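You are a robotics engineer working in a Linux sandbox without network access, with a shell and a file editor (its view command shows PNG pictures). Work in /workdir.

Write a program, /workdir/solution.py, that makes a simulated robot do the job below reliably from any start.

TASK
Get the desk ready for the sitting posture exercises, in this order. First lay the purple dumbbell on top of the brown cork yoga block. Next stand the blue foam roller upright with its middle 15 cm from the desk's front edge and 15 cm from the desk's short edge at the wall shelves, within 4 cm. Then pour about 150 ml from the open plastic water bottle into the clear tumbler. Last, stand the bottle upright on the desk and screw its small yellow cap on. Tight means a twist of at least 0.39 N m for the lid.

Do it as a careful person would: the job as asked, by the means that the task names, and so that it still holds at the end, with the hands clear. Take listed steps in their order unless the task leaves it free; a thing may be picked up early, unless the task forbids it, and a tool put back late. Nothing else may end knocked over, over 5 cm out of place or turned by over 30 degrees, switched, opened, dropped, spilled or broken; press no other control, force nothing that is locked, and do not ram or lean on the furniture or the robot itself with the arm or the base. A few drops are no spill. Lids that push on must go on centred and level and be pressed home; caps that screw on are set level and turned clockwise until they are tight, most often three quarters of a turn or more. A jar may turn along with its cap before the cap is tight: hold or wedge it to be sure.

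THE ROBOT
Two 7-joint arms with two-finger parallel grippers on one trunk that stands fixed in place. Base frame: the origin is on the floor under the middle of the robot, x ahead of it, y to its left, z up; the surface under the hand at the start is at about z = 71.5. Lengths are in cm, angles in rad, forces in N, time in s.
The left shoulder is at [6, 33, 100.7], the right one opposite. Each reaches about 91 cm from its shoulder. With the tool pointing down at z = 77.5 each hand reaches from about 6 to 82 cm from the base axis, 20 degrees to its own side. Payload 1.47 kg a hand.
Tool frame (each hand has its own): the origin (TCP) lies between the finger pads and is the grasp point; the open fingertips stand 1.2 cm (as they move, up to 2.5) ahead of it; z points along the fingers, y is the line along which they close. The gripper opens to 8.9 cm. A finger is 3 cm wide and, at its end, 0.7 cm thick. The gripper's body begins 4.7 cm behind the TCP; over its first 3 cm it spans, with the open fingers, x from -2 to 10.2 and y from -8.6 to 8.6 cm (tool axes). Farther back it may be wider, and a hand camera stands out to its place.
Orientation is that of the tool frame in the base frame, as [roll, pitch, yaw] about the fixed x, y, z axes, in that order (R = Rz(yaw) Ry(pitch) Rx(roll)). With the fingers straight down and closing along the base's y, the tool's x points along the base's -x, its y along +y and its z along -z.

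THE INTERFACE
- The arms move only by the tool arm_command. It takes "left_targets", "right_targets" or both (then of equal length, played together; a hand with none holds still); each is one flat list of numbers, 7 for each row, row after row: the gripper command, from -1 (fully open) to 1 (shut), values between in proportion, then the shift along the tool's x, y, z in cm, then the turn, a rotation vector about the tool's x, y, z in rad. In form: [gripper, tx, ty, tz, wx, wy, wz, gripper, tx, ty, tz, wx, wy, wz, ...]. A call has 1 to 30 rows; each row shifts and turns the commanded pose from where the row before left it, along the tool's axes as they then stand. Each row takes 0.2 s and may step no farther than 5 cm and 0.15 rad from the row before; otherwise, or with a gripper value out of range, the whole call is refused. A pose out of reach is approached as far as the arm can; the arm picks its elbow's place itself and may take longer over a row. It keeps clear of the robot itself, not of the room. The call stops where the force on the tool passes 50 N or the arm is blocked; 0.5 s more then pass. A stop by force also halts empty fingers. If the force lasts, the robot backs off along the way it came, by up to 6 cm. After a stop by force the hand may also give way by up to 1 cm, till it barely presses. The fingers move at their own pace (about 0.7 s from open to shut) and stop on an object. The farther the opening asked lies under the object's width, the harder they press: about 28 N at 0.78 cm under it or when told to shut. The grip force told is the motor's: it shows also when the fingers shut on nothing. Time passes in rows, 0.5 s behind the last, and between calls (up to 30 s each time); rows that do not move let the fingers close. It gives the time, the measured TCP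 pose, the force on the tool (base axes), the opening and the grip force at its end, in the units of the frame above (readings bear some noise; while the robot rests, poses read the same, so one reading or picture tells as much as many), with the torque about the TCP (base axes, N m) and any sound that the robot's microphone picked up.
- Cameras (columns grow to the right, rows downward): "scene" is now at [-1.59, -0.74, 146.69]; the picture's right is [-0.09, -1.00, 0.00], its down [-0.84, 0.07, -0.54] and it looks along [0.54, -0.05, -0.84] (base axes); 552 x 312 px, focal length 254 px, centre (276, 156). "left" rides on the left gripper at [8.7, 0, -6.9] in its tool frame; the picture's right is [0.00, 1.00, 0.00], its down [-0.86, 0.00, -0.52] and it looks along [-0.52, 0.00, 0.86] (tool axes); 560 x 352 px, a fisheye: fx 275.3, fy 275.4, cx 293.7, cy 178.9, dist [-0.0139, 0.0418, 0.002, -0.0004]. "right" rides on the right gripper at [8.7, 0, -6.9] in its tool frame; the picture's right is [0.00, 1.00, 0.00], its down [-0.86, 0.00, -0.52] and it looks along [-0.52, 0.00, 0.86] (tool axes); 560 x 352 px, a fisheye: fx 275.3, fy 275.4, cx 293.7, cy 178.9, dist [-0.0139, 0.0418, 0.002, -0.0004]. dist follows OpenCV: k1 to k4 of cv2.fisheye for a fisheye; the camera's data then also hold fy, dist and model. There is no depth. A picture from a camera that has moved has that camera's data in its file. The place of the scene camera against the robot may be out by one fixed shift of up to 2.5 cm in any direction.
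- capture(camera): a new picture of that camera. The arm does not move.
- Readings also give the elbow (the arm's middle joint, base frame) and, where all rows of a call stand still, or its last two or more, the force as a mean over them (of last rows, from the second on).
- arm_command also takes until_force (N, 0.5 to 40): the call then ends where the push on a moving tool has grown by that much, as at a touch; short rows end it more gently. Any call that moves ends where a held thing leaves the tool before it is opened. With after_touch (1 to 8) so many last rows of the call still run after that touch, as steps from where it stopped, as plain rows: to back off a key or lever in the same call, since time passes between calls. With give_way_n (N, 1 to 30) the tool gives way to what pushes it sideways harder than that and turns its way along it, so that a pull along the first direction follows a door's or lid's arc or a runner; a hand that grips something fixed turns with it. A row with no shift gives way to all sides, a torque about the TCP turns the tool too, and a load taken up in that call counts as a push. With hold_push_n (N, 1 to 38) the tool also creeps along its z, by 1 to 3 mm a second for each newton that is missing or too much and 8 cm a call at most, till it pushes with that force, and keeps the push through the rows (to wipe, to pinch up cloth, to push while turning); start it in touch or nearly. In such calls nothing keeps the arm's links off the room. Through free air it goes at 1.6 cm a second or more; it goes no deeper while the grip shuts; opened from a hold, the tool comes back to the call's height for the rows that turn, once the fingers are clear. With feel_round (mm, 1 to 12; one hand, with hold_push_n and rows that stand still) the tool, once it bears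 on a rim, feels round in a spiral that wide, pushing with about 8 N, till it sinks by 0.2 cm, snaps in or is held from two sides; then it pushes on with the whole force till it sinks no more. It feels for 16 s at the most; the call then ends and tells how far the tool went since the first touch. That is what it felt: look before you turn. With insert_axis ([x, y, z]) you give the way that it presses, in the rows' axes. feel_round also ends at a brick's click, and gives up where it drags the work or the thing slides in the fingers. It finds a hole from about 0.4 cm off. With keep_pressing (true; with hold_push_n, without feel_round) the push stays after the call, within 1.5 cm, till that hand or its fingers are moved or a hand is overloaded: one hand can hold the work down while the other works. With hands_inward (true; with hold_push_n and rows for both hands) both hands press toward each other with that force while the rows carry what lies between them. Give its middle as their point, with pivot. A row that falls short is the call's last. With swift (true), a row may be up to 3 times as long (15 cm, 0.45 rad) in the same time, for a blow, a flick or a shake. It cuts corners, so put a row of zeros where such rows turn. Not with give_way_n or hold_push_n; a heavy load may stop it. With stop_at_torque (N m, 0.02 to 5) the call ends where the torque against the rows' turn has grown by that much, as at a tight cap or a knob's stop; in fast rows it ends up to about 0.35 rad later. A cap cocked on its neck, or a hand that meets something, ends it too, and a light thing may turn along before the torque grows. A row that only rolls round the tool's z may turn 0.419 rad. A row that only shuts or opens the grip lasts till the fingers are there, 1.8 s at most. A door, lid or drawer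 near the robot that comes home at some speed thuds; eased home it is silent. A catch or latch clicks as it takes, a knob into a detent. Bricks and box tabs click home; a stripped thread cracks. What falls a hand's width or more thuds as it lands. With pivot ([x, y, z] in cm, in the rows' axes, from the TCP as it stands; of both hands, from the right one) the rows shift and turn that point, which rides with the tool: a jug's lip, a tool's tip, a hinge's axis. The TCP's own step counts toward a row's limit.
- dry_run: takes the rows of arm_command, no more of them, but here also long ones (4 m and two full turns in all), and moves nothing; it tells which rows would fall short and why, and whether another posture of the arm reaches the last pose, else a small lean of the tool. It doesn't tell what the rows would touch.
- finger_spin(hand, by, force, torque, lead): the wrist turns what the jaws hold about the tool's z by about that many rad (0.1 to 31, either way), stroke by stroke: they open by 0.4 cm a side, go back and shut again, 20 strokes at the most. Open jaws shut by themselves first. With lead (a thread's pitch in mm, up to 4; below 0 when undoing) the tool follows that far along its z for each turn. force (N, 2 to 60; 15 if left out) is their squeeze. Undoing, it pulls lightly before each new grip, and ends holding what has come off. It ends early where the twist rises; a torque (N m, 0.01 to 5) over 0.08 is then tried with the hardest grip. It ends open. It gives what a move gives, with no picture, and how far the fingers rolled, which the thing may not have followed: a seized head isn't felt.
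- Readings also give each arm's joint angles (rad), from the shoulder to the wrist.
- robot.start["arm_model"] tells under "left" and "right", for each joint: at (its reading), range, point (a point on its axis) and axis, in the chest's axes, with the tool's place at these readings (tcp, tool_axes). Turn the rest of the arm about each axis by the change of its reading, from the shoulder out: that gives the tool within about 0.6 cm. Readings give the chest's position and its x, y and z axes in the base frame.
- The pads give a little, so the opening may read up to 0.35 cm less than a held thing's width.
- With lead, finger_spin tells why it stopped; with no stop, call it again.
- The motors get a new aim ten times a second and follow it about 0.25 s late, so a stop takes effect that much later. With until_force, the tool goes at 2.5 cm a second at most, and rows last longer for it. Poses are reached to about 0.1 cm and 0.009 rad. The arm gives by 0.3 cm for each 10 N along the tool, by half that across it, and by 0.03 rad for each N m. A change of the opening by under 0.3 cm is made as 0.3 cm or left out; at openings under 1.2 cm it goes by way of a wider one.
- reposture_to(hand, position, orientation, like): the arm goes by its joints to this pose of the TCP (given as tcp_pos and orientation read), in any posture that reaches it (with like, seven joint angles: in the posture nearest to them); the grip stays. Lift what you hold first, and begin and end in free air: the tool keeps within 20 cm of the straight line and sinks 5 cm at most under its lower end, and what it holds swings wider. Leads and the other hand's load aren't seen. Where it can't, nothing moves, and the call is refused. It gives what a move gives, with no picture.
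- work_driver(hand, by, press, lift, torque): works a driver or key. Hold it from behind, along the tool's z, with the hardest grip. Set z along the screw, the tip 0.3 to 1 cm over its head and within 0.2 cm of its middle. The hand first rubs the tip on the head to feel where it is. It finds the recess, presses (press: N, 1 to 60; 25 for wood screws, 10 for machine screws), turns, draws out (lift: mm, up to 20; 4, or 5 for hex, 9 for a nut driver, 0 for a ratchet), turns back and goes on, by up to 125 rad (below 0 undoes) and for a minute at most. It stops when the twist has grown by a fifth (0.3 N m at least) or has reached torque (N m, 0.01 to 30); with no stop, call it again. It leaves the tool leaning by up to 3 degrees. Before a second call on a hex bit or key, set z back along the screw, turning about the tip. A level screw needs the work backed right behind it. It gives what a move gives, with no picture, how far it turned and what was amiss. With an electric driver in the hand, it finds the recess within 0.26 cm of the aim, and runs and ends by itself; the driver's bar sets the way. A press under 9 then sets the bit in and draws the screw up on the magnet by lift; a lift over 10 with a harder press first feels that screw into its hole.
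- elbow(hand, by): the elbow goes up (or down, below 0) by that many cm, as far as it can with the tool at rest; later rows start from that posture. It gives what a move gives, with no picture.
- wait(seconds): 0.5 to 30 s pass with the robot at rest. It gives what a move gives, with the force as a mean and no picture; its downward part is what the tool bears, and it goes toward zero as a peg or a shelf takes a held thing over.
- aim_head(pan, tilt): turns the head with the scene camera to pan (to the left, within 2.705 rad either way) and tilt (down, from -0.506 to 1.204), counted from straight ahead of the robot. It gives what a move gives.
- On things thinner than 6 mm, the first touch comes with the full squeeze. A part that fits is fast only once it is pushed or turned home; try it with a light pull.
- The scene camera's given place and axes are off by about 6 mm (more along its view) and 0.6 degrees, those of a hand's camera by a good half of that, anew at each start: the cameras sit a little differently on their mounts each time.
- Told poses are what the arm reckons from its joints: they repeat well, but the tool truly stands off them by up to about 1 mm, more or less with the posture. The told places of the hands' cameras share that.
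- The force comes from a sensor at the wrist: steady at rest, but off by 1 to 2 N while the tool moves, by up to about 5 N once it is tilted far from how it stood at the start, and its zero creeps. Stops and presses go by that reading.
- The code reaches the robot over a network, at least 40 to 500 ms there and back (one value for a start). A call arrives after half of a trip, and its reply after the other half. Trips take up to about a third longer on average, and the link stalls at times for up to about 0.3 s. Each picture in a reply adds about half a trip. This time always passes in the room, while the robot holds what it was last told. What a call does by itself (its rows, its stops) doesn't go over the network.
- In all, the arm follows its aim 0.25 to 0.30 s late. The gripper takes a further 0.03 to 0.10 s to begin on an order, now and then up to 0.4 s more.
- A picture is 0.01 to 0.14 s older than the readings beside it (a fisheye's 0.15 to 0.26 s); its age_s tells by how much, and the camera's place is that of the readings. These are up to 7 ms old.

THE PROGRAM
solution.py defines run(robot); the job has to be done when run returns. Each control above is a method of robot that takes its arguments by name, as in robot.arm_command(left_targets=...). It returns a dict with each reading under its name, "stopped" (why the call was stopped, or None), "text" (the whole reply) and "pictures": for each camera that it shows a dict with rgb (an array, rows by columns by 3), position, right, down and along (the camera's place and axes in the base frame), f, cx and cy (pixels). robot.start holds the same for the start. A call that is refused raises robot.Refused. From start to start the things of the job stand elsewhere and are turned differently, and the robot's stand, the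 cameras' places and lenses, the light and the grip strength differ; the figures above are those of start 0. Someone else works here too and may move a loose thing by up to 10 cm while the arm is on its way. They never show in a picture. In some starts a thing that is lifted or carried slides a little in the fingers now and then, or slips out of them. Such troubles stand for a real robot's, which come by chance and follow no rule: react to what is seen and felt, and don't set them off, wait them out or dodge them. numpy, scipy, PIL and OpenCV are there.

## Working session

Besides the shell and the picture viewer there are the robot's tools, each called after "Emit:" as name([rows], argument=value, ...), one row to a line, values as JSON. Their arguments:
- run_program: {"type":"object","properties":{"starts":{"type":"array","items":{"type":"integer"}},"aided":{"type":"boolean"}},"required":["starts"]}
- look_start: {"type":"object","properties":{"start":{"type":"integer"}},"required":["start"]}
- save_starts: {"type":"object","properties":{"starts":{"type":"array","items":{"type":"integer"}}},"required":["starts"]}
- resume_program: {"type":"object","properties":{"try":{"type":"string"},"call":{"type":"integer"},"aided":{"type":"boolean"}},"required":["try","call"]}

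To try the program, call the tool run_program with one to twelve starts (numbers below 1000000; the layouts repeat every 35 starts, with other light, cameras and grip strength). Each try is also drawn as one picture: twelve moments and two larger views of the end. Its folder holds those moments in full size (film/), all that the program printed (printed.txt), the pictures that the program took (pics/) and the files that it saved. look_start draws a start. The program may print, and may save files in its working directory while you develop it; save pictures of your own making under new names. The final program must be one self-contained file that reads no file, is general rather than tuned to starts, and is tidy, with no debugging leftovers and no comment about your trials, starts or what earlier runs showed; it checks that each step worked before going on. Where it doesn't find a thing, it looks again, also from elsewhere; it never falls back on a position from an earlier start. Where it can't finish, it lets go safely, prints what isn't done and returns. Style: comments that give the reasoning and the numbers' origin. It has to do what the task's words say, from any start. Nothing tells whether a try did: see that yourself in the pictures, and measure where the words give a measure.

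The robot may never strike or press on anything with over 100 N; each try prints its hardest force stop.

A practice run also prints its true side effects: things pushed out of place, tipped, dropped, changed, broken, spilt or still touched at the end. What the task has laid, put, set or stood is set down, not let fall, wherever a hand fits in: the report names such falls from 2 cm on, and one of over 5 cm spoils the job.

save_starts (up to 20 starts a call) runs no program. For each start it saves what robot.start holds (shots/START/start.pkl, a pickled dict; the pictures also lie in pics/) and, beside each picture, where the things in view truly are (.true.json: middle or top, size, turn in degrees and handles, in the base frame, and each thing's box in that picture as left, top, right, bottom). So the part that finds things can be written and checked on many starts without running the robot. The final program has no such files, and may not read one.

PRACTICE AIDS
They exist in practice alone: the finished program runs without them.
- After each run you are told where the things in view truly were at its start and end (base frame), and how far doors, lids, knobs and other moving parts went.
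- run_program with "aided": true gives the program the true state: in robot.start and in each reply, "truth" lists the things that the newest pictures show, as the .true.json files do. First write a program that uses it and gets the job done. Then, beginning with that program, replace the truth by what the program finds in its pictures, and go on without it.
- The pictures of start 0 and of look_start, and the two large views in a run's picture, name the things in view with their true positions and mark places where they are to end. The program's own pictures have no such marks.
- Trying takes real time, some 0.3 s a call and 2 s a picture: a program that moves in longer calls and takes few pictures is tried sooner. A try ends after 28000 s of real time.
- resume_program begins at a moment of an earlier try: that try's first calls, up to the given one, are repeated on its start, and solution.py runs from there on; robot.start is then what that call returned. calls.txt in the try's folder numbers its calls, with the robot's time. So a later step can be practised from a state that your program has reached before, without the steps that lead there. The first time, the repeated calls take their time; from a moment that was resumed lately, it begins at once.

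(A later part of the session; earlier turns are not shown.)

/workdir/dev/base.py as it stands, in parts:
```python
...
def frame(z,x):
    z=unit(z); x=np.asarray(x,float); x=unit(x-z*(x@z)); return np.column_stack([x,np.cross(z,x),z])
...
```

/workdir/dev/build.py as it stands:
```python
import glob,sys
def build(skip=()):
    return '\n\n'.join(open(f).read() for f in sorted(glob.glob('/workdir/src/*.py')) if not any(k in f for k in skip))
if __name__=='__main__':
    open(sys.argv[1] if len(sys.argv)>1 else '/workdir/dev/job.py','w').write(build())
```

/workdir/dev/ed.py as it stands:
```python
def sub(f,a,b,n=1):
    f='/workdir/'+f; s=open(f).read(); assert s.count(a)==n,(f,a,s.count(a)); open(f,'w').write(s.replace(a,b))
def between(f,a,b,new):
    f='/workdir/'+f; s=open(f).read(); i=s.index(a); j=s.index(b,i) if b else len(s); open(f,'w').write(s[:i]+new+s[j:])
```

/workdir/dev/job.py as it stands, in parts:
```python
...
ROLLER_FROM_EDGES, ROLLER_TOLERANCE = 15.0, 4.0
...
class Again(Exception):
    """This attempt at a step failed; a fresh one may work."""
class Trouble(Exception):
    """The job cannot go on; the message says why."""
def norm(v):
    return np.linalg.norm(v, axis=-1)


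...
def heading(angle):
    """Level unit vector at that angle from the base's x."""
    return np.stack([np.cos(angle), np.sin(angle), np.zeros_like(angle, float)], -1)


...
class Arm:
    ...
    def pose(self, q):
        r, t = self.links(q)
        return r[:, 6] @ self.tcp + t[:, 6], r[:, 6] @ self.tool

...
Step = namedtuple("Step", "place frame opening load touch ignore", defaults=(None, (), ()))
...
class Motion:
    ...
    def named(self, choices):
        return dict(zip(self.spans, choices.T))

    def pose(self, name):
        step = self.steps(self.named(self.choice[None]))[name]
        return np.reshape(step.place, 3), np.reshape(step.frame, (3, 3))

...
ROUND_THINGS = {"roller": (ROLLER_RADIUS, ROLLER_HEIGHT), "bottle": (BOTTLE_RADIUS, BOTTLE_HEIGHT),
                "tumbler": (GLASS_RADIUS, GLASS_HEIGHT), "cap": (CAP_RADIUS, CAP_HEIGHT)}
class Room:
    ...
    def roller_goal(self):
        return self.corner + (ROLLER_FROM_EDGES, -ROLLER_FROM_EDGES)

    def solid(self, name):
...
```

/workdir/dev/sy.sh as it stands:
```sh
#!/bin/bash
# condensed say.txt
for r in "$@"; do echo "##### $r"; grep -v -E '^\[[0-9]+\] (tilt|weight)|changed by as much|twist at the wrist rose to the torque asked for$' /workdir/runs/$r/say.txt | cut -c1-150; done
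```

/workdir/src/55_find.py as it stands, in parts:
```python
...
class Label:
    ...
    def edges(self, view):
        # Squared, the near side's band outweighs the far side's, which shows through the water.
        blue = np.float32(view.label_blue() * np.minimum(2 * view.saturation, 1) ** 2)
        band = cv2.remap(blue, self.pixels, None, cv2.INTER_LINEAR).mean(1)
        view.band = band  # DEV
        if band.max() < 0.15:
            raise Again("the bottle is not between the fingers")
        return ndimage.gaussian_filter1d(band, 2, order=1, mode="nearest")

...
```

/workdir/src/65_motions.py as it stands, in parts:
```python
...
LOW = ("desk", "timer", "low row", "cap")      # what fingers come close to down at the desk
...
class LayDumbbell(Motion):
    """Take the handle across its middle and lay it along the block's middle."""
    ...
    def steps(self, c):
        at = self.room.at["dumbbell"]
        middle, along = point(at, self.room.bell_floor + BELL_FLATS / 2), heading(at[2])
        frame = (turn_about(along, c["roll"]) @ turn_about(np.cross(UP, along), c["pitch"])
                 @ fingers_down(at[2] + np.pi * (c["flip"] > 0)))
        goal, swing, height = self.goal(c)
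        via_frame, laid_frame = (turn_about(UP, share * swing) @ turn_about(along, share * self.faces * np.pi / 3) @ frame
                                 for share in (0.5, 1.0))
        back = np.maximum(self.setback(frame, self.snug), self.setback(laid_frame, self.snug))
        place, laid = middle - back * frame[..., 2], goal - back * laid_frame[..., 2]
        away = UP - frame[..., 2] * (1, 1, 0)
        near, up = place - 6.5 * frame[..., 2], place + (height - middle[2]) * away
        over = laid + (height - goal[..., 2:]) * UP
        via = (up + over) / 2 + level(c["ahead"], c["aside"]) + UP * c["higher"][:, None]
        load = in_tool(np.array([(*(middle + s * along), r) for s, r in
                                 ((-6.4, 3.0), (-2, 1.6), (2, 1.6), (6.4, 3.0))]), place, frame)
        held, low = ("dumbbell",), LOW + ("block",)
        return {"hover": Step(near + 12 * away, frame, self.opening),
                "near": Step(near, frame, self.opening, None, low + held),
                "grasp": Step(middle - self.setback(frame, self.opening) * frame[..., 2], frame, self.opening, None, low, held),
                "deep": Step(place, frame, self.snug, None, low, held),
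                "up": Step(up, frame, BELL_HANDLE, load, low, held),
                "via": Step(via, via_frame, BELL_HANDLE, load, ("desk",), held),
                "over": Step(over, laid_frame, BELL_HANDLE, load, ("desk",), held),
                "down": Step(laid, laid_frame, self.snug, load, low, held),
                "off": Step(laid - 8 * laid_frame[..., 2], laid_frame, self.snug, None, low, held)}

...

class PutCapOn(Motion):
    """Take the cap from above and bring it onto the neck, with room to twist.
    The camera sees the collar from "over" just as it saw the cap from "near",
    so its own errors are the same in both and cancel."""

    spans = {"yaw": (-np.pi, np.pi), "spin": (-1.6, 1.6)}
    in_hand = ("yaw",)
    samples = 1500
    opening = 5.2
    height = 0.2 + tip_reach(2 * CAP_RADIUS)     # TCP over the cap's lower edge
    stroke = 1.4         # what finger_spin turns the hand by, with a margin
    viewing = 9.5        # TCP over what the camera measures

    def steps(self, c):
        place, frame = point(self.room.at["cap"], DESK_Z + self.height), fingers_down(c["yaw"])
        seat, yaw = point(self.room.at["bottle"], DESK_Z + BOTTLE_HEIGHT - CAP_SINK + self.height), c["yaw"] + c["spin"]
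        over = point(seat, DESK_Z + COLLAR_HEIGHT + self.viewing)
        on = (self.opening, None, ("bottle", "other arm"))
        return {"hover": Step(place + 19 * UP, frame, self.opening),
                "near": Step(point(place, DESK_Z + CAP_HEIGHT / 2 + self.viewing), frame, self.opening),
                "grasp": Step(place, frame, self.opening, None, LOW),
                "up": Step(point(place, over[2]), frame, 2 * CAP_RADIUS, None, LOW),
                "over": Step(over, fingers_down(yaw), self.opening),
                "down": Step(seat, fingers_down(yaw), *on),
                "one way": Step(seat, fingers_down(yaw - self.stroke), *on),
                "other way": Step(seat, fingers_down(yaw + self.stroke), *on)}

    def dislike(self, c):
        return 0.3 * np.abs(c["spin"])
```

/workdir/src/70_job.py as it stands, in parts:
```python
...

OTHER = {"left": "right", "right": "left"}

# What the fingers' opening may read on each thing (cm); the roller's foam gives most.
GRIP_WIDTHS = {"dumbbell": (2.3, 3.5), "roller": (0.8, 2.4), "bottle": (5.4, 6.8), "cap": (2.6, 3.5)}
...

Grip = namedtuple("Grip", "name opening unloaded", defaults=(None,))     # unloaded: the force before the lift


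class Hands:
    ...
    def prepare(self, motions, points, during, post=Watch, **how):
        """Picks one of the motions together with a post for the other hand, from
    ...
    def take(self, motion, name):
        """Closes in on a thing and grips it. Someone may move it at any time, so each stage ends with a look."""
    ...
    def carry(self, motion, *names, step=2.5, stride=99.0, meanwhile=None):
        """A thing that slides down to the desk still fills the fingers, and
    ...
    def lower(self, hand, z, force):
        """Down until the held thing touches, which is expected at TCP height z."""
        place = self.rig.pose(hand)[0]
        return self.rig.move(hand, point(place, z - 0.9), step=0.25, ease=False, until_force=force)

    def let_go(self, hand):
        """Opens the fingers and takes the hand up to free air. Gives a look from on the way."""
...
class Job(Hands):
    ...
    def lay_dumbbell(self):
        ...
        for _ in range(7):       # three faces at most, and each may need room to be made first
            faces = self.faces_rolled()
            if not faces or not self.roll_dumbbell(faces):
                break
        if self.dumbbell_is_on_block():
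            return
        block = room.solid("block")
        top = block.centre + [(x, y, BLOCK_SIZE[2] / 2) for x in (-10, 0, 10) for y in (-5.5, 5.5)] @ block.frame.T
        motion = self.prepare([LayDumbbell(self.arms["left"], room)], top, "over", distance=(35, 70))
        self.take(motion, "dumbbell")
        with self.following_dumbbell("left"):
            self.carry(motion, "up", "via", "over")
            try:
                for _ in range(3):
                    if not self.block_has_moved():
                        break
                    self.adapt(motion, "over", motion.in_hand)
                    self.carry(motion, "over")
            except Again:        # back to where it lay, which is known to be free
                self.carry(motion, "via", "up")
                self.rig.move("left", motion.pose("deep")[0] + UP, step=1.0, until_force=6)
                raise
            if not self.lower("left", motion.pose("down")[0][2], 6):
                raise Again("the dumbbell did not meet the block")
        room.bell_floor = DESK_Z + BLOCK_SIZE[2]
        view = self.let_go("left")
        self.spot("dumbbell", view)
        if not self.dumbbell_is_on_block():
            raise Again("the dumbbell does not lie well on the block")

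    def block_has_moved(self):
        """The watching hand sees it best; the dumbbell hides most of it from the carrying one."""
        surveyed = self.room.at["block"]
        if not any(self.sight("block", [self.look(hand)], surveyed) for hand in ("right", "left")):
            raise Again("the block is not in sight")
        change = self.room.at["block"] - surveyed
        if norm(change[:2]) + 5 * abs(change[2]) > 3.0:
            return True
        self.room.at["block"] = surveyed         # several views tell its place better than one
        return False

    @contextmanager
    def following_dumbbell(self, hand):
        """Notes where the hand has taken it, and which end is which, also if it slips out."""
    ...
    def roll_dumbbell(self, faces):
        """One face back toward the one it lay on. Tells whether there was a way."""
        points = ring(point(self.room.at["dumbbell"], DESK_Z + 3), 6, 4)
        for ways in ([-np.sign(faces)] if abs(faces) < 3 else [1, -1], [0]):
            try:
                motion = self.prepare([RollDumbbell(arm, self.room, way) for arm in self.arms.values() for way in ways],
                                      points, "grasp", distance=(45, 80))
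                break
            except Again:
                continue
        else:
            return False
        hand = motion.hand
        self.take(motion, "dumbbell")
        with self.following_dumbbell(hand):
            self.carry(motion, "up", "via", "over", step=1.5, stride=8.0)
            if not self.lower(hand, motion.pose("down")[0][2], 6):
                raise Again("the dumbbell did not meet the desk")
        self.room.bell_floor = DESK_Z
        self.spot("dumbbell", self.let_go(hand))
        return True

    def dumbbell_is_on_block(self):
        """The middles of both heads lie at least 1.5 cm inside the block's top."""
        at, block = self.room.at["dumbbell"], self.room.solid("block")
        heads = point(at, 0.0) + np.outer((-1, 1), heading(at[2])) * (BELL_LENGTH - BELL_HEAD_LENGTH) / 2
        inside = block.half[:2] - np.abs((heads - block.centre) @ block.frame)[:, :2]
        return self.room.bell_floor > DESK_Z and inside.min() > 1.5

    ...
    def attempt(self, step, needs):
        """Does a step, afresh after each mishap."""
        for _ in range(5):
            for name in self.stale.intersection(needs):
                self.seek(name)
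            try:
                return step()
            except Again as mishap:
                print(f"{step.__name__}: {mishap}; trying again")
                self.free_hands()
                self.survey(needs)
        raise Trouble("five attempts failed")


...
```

```bash
cd /workdir; cat > tmp/e.py <<'E'
import sys; sys.path.insert(0,'/workdir/dev')
from ed import *
sub('src/55_find.py','if band.max() < 0.15:','if band.max() < 0.1:')
M='src/65_motions.py'
sub(M,'''self.opening) * frame[..., 2], frame, self.opening, None, low, held),
                "deep": Step(place, frame, self.snug, None, low, held),''','''self.opening) * frame[..., 2], frame, self.opening, None, low + held),
                "deep": Step(place, frame, self.snug, None, low + held),''')
sub(M,'''class PutCapOn(Motion):''','''class Aside:
    """Makes a motion that lifts a thing stand it a little farther from the dumbbell."""

    thing = None

    def __init__(self, arm, room):
        self.spans = {**self.spans, "way": (-1.3, 1.3), "far": (4, 10)}
        super().__init__(arm, room)

    def shift(self, c):
        away = np.arctan2(*(self.room.at[self.thing] - self.room.at["dumbbell"])[1::-1])
        return heading(away + c["way"]) * c["far"][:, None]

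    def steps(self, c):
        steps = {name: step for name, step in super().steps(c).items() if name not in ("via", "over", "down", "off")}
        up = steps["up"] = steps["up"]._replace(touch=LOW + ("block", "dumbbell"))
        over = steps["over"] = up._replace(place=up.place + self.shift(c), touch=("desk", "dumbbell"))
        return {**steps, "down": over._replace(place=steps["grasp"].place + self.shift(c))}

    def dislike(self, c):
        room, radius = self.room, ROUND_THINGS[self.thing][0]
        spot = (room.at[self.thing] + self.shift(c))[:, :2]
        overhang = np.maximum(radius + 1 - (spot - room.corner) * (1, -1), 0).sum(1)
        too_soon = np.maximum(ROLLER_TOLERANCE + 2 - norm(spot - room.roller_goal()), 0)     # its turn comes later
        return 3 * c["way"] ** 2 + 10 - c["far"] + 20 * (overhang + too_soon)


class BottleAside(Aside, LiftBottle):
    thing = "bottle"


class RollerAside(Aside, StandRoller):
    thing = "roller"


class PutCapOn(Motion):''')
J='src/70_job.py'
sub(J,'''        motion = self.prepare([LayDumbbell(self.arms["left"], room)], top, "over", distance=(35, 70))
''','''        try:
            motion = self.prepare([LayDumbbell(self.arms["left"], room)], top, "over", distance=(35, 70))
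        except Again:
            self.roll_dumbbell(0)
            raise
''')
sub(J,'''            if not self.lower("left", motion.pose("down")[0][2], 6):''','''            if not self.lower("left", motion.pose("down")[0][2], BELL_SET_DOWN):''')
sub(J,'''            if not self.lower(hand, motion.pose("down")[0][2], 6):''','''            if not self.lower(hand, motion.pose("down")[0][2], BELL_SET_DOWN):''')
sub(J,'''
Grip = namedtuple''','''BELL_SET_DOWN = 12   # more than its weight, so that it is pressed level if it hangs askew, N

Grip = namedtuple''')
sub(J,'''        """One face back toward the one it lay on. Tells whether there was a way."""''','''        """One face back toward the one it lay on; failing that, to a spot with
        more room; failing that, room is made. Tells whether anything could be done."""''')
sub(J,'''        else:
            return False
        hand = motion.hand
        self.take(motion, "dumbbell")''','''        else:
            return self.free_dumbbell(points)
        hand = motion.hand
        self.take(motion, "dumbbell")''')
sub(J,'''    def dumbbell_is_on_block(self):''','''    def free_dumbbell(self, points):
        """If it has rolled up against the bottle or the roller, no finger fits in: that thing is stood aside."""
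        room, bell = self.room, self.room.solid("dumbbell")
        kinds = [kind for kind in (BottleAside, RollerAside) if room.solid(kind.thing).distance(bell.centre) < 8]
        if not kinds:
            return False
        motion = self.prepare([kind(arm, room) for kind in kinds for arm in self.arms.values()], points, "grasp",
                              distance=(45, 80))
        self.take(motion, motion.thing)
        self.carry(motion, "up", "over", step=1.0, stride=4.0)
        if not self.lower(motion.hand, motion.pose("down")[0][2], 3.5):
            raise Again(f"the {motion.thing} did not meet the desk")
        room.at[motion.thing] = room.at[motion.thing] + motion.shift(motion.named(motion.choice[None]))[0]
        self.let_go(motion.hand)
        return True

    def dumbbell_is_on_block(self):''')
sub(J,'''        for _ in range(5):
            for name in self.stale''','''        for _ in range(ATTEMPTS):
            for name in self.stale''')
sub(J,'raise Trouble("five attempts failed")','raise Trouble(f"{ATTEMPTS} attempts failed")')
sub(J,'''OTHER = {"left": "right", "right": "left"}
''','''OTHER = {"left": "right", "right": "left"}
ATTEMPTS = 8         # at each step
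''')
E
python3 tmp/e.py; python3 dev/build.py; grep -n -E ' (5[0-9]|6[0-9])\.[0-9] s' runs/030_start5/calls.txt
```

```text
32:32 50.5 s arm_command
33:33 51.6 s wait
34:34 53.1 s arm_command
35:35 54.3 s arm_command
36:36 56.5 s arm_command
37:37 56.7 s capture
38:38 58.8 s arm_command
39:39 62.7 s arm_command
40:40 62.8 s capture
41:41 65.3 s arm_command
42:42 65.4 s capture
```

```bash
cd /workdir; sed -n 42,52p runs/030_start5/calls.txt
```

```text
42 65.4 s capture
43 71.7 s arm_command
44 71.8 s capture
45 74.3 s arm_command
46 74.4 s capture
47 79.5 s reposture_to
48 81.2 s reposture_to
49 81.3 s capture
50 86.1 s arm_command
51 86.2 s capture
52 88.9 s arm_command
```

Emit:
resume_program(try="030_start5", call=45, aided=true)

```text
start 5: the program ran to its end; ended at 753 s after 401 calls; force stops 0; side effects: none; picture: runs/031_start5/film.png
truly, at the start (base frame, cm): dumbbell middle [42.0, 3.0, 74.1], turned 0.0 degrees; yoga block middle [81.4, 29.4, 75.2], turned 175.0 degrees; foam roller middle [37.6, 18.6, 86.5], turned 56.0 degrees; desk top [71.5, -30.0, 71.5], turned -90.0 degrees; water bottle middle [42.8, -17.7, 82.1], turned -3.0 degrees; tumbler middle [46.9, -44.0, 76.1], turned 80.0 degrees; start key middle [60.7, -19.5, 75.1], slid to -0.0 (shut 0.0, open 0.2); hourglass middle [73.5, -25.5, 77.7], turned -90.0 degrees; lid middle [34.0, -5.0, 72.1], turned -90.0 degrees; timer dial middle [62.5, -11.5, 75.9], turned to 0.0 degrees (shut 0.0, open 270.0); stretch timer middle [62.0, -15.0, 73.3], turned -90.0 degrees; face cloth middle [71.1, -47.1, 71.8], its own corners [[55.6, -31.3, 71.8], [55.3, -61.5, 71.8], [85.7, -62.3, 71.8], [85.9, -32.1, 71.8]], 100% lying open; massage ball middle [66.0, 12.0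, 75.2], turned -90.0 degrees; massage ball middle [66.0, 4.0, 75.2], turned -90.0 degrees
truly, at the end (base frame, cm): dumbbell middle [82.1, 29.3, 81.6], turned -14.0 degrees; yoga block middle [81.4, 29.4, 75.2], turned 175.0 degrees; foam roller middle [43.5, 29.7, 86.5], turned 56.0 degrees; desk top [71.5, -30.0, 71.5], turned -90.0 degrees; water bottle middle [41.5, -23.2, 82.1], turned -2.0 degrees; tumbler middle [46.9, -44.0, 76.1], turned 80.0 degrees; lid middle [41.5, -23.2, 92.5], turned -10.0 degrees; start key middle [60.7, -19.5, 75.1], slid to -0.0 (shut 0.0, open 0.2); timer dial middle [62.5, -11.5, 75.9], turned to 0.0 degrees (shut 0.0, open 270.0); stretch timer middle [62.0, -15.0, 73.3], turned -90.0 degrees; hourglass middle [73.5, -25.5, 77.7], turned -90.0 degrees; massage ball middle [66.0, 4.0, 75.2], turned -90.0 degrees
truly, parts that move: start key slides from 0 (shut) to 2 (open) mm: -0 at the start, -0 to -0 on the way, -0 at the end; timer dial turns from 0 (shut) to 270 (open) degrees: 0 at the start, 0 to 0 on the way, 0 at the end; left pedal turns from 0 (shut) to 360 (open) degrees: -0 at the start, -0 to -0 on the way, -0 at the end
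lay_dumbbell: no way for the arms past each other; trying again
lay_dumbbell: stopped in row 6 (left hand): the held thing left the tool; the commanded pose is now the measured one; trying again
screw 4.241 True the twist at the wrist rose to the torque asked for
The job is done.
```

```bash
cd /workdir; dev/sy.sh 031_start5 | head -70; grep weight runs/031_start5/say.txt | head -30
```

```text
##### 031_start5
[86] saw cap [31.36 -8.16  0.  ] [0, 1, 2, 3]
[86] == lay_dumbbell
[96] faces rolled 0 true tilt 20 # 4 
[122] prepared BottleAside right cost 3.2 gap 2.0 [ 1.1   0.47 -0.07 10.  ]
[137] took bottle width 6.08 unloaded -0.4 label 0.57
[139] slid -0.45 10
[148] lowered to 0.26
PRINT lay_dumbbell: no way for the arms past each other; trying again
[166] WRONG block [15, 16, 17, 18] [0.87 0.36 8.33]
[174] faces rolled 0 true tilt 0 # 19 
[190] prepared LayDumbbell left cost 5.5 gap 1.0 [-0.27 -0.08 -0.18  0.38  0.06  5.98 -3.33  0.  ]
[204] took dumbbell width 2.85 unloaded 0.41
   [206] arm_command stopped in row 6 (left hand): the held thing left the tool; the commanded pose is now the 
PRINT lay_dumbbell: stopped in row 6 (left hand): the held thing left the tool; the commanded pose is now the measured one; trying again
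[245] faces rolled -3 true tilt 180 # 28 
[290] prepared RollDumbbell left cost 6.0 gap 1.1 [-0.06 -0.61  0.12 -0.32 -2.35  2.25  0.1  15.98 54.6 ]
[291] adapt RollDumbbell None [-0.25 -0.6   0.08 -0.17 -1.9   1.94  0.22 17.13 53.02]
[305] took dumbbell width 2.88 unloaded 0.42
[318] lowered to 0.16
[330] faces rolled -2 true tilt 120 # 33 
[349] prepared RollDumbbell left cost 7.5 gap 0.5 [ 0.26 -0.51 -0.06 -0.64 -3.38  4.53  0.89 16.78 47.66]
[350] adapt RollDumbbell None [ 0.21 -0.5  -0.05 -0.56 -3.93  3.05  0.   17.76 45.24]
[353] adapt RollDumbbell near [ 0.21 -0.5  -0.05 -0.7  -3.09  1.65  0.   17.66 47.09]
[363] took dumbbell width 2.88 unloaded 0.36
[375] lowered to -0.07
[386] faces rolled -1 true tilt 60 # 38 
[404] prepared RollDumbbell left cost 6.3 gap 1.0 [-0.36 -0.42  0.18 -0.6   2.46 -6.58  0.03 16.47 48.73]
[406] adapt RollDumbbell None [-0.28 -0.42  0.18 -0.28  2.63 -7.65  0.   16.18 48.53]
[409] adapt RollDumbbell near [-0.28 -0.42  0.18 -0.01  1.95 -6.1   0.05 16.72 48.98]
[420] took dumbbell width 2.88 unloaded 0.25
[434] lowered to 0.42
[449] faces rolled 0 true tilt 0 # 43 
[468] prepared LayDumbbell left cost 6.6 gap 1.6 [-0.53  0.4  -0.17 -0.07 -0.19 -7.62 -7.28  0.  ]
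[481] took dumbbell width 2.88 unloaded -0.15
[498] lowered to 0.35
[505] == stand_roller
[517] prepared StandRoller left cost 1.1 gap 2.5 [-1.76  0.12 -0.06  0.19  0.03  0.01  0.01]
[527] took roller width 2.0 unloaded 0.35
[544] lowered to 0.47
[550] == pour
[572] prepared Pour right cost 3.0 gap 2.0 [ 1.21  0.46 -0.07 -1.38 -1.89  2.35]
[588] took bottle width 6.0 unloaded -0.53 label 0.53
[589] slid 0.0 59
[605] slid 0.7 73
[637] adapt StandBottle None [ 6.07 19.03 -0.02  2.31  0.75]
[648] lowered to 0.59
[654] == screw_cap_on
[670] prepared HoldBottle left cost 1.9 gap 2.0 [-1.38  0.47]
[687] took bottle width 5.92 unloaded 0.67 label 0.49
[702] took cap width 3.12 unloaded -0.38
[711] lowered to -0.09
[711] seat lip z 0.56
[713] seat above z 1.18 cap-bottle [-0.  -0.1 -0. ] z 94.1 in hand [0.14 0.03 1.84] tilts 0 0
[716] lowered to 0.02
[716] seat lowered z -0.07 cap-bottle [0. 0. 0.] z 92.8 in hand [0.25 0.06 1.89] tilts 0 0
PRINT The job is done.
[308] weight 9.99 width 2.88 
[312] weight 9.72 width 2.88 
[315] weight 10.02 width 2.88 
[366] weight 9.74 width 2.88 
[369] weight 9.91 width 2.88 
[372] weight 9.85 width 2.88 
[423] weight 9.8 width 2.88 
[426] weight 9.94 width 2.88 
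[428] weight 9.83 width 2.88 
[431] weight 9.86 width 2.88 
[485] weight 9.59 width 2.88 
[488] weight 9.58 width 2.88 
[494] weight 9.59 width 2.88 
[530] weight 6.33 width 2.0 
[533] weight 6.36 width 2.0 
[535] weight 6.16 width 2.0 
[538] weight 5.93 width 2.0 
[541] weight 6.19 width 1.93 
[591] weight 4.32 width 6.0 
```

```bash
cd /workdir; ls -ld --time-style=full-iso runs/02[5-9]* runs/03* | awk '{print $7,$9}' | cut -c1-8,19-; for f in runs/*/say.txt; do grep -B3 -E 'left the tool|does not bear|not on the' $f | grep -v PRINT | sed "s|^|${f:5:12} |" | cut -c1-110; done | head -120
```

```text
09:28:45 runs/025_start1
09:27:39 runs/025_start10
09:24:22 runs/025_start11
09:28:50 runs/025_start2
09:20:01 runs/025_start4
09:22:24 runs/025_start5
09:28:40 runs/025_start6
09:27:19 runs/025_start9
10:12:27 runs/026_start9
10:19:28 runs/027_start1
10:19:49 runs/027_start9
10:41:22 runs/028_start1
11:05:38 runs/029_start2
11:26:04 runs/030_start12
11:25:26 runs/030_start13
11:26:41 runs/030_start15
11:24:42 runs/030_start17
11:25:51 runs/030_start18
11:27:20 runs/030_start19
11:25:50 runs/030_start4
11:16:57 runs/030_start5
11:59:51 runs/031_start5
018_start0/s [10] == lay_dumbbell
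018_start0/s [28] prepared LayDumbbell left cost 6.2 gap 1.5 [ -0.32  -0.46   0.     1.87  -0.04  -2.19 -18.57
018_start0/s [38] took dumbbell width 2.88 unloaded 0.18
018_start0/s    [40] arm_command stopped in row 6 (left hand): the held thing left the tool; the commanded pos
018_start7/s [10] == lay_dumbbell
018_start7/s [31] prepared LayDumbbell left cost 4.6 gap 2.1 [ -0.92   0.18  -0.15  -0.88  -0.01   7.61 -16.9 
018_start7/s [42] took dumbbell width 2.88 unloaded -0.11
018_start7/s    [44] arm_command stopped in row 6 (left hand): the held thing left the tool; the commanded pos
021_start0/s [51] took dumbbell width 2.88 unloaded 0.2
021_start0/s [54] weight 9.95 width 2.88
021_start0/s [57] weight 9.86 width 2.88
021_start0/s    [61] arm_command stopped in row 10 (left hand): the held thing left the tool; the commanded po
024_start0/s [169] took dumbbell width 2.88 unloaded -0.83
024_start0/s [171] weight 10.05 width 2.88 [-0.08  0.04  1.31]
024_start0/s [175] weight -5.39 width 2.48 [0.15 0.14 3.31]
024_start0/s [175] AGAIN the hand does not bear the dumbbell
024_start7/s [233] weight 10.08 width 2.88 [-0.38  0.04  1.17]
024_start7/s [236] weight 9.98 width 2.88 [-0.37  0.04  1.19]
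024_start7/s [240] weight 9.99 width 2.88 [-0.34  0.07  1.18]
024_start7/s [242] AGAIN the fingers are not on the dumbbell
024_start7/s    [242] arm_command stopped in row 1 (left hand): the held thing left the tool; the commanded po
025_start11/ [56] weight 9.9 width 2.88 
025_start11/ [61] weight 9.83 width 2.88 
025_start11/ [66] weight 4.84 width 2.88 
025_start5/s    [494] arm_command stopped in row 19 (left hand): the force on the tool changed by as much as w
025_start5/s [518] NOT FOUND block [57, 58, 59, 60]
030_start12/ [102] weight 6.13 width 1.84 
030_start12/ [105] weight 6.14 width 1.84 
030_start12/ [108] weight -0.55 width 1.76 
030_start19/ [89] prepared StandRoller left cost 1.0 gap 2.5 [-1.56 -0.52 -0.24  0.26 -1.08 -0.02  0.01]
030_start19/ [102] took roller width 2.09 unloaded -0.09
030_start19/ [105] weight -0.24 width 2.11 
030_start5/s [34] prepared LayDumbbell left cost 4.7 gap 2.2 [-0.12  0.34 -0.25  0.04 -0.07  4.71 -2.29  0.  ]
030_start5/s [49] took dumbbell width 2.88 unloaded 0.42
030_start5/s [52] weight 10.12 width 2.88 
030_start5/s    [53] arm_command stopped in row 5 (left hand): the held thing left the tool; the commanded pos
030_start5/s --
030_start5/s [150] faces rolled 0 true tilt 20 # 28 
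031_start5/s [174] faces rolled 0 true tilt 0 # 19 
031_start5/s [190] prepared LayDumbbell left cost 5.5 gap 1.0 [-0.27 -0.08 -0.18  0.38  0.06  5.98 -3.33  0.  
031_start5/s [204] took dumbbell width 2.85 unloaded 0.41
031_start5/s    [206] arm_command stopped in row 6 (left hand): the held thing left the tool; the commanded po
```

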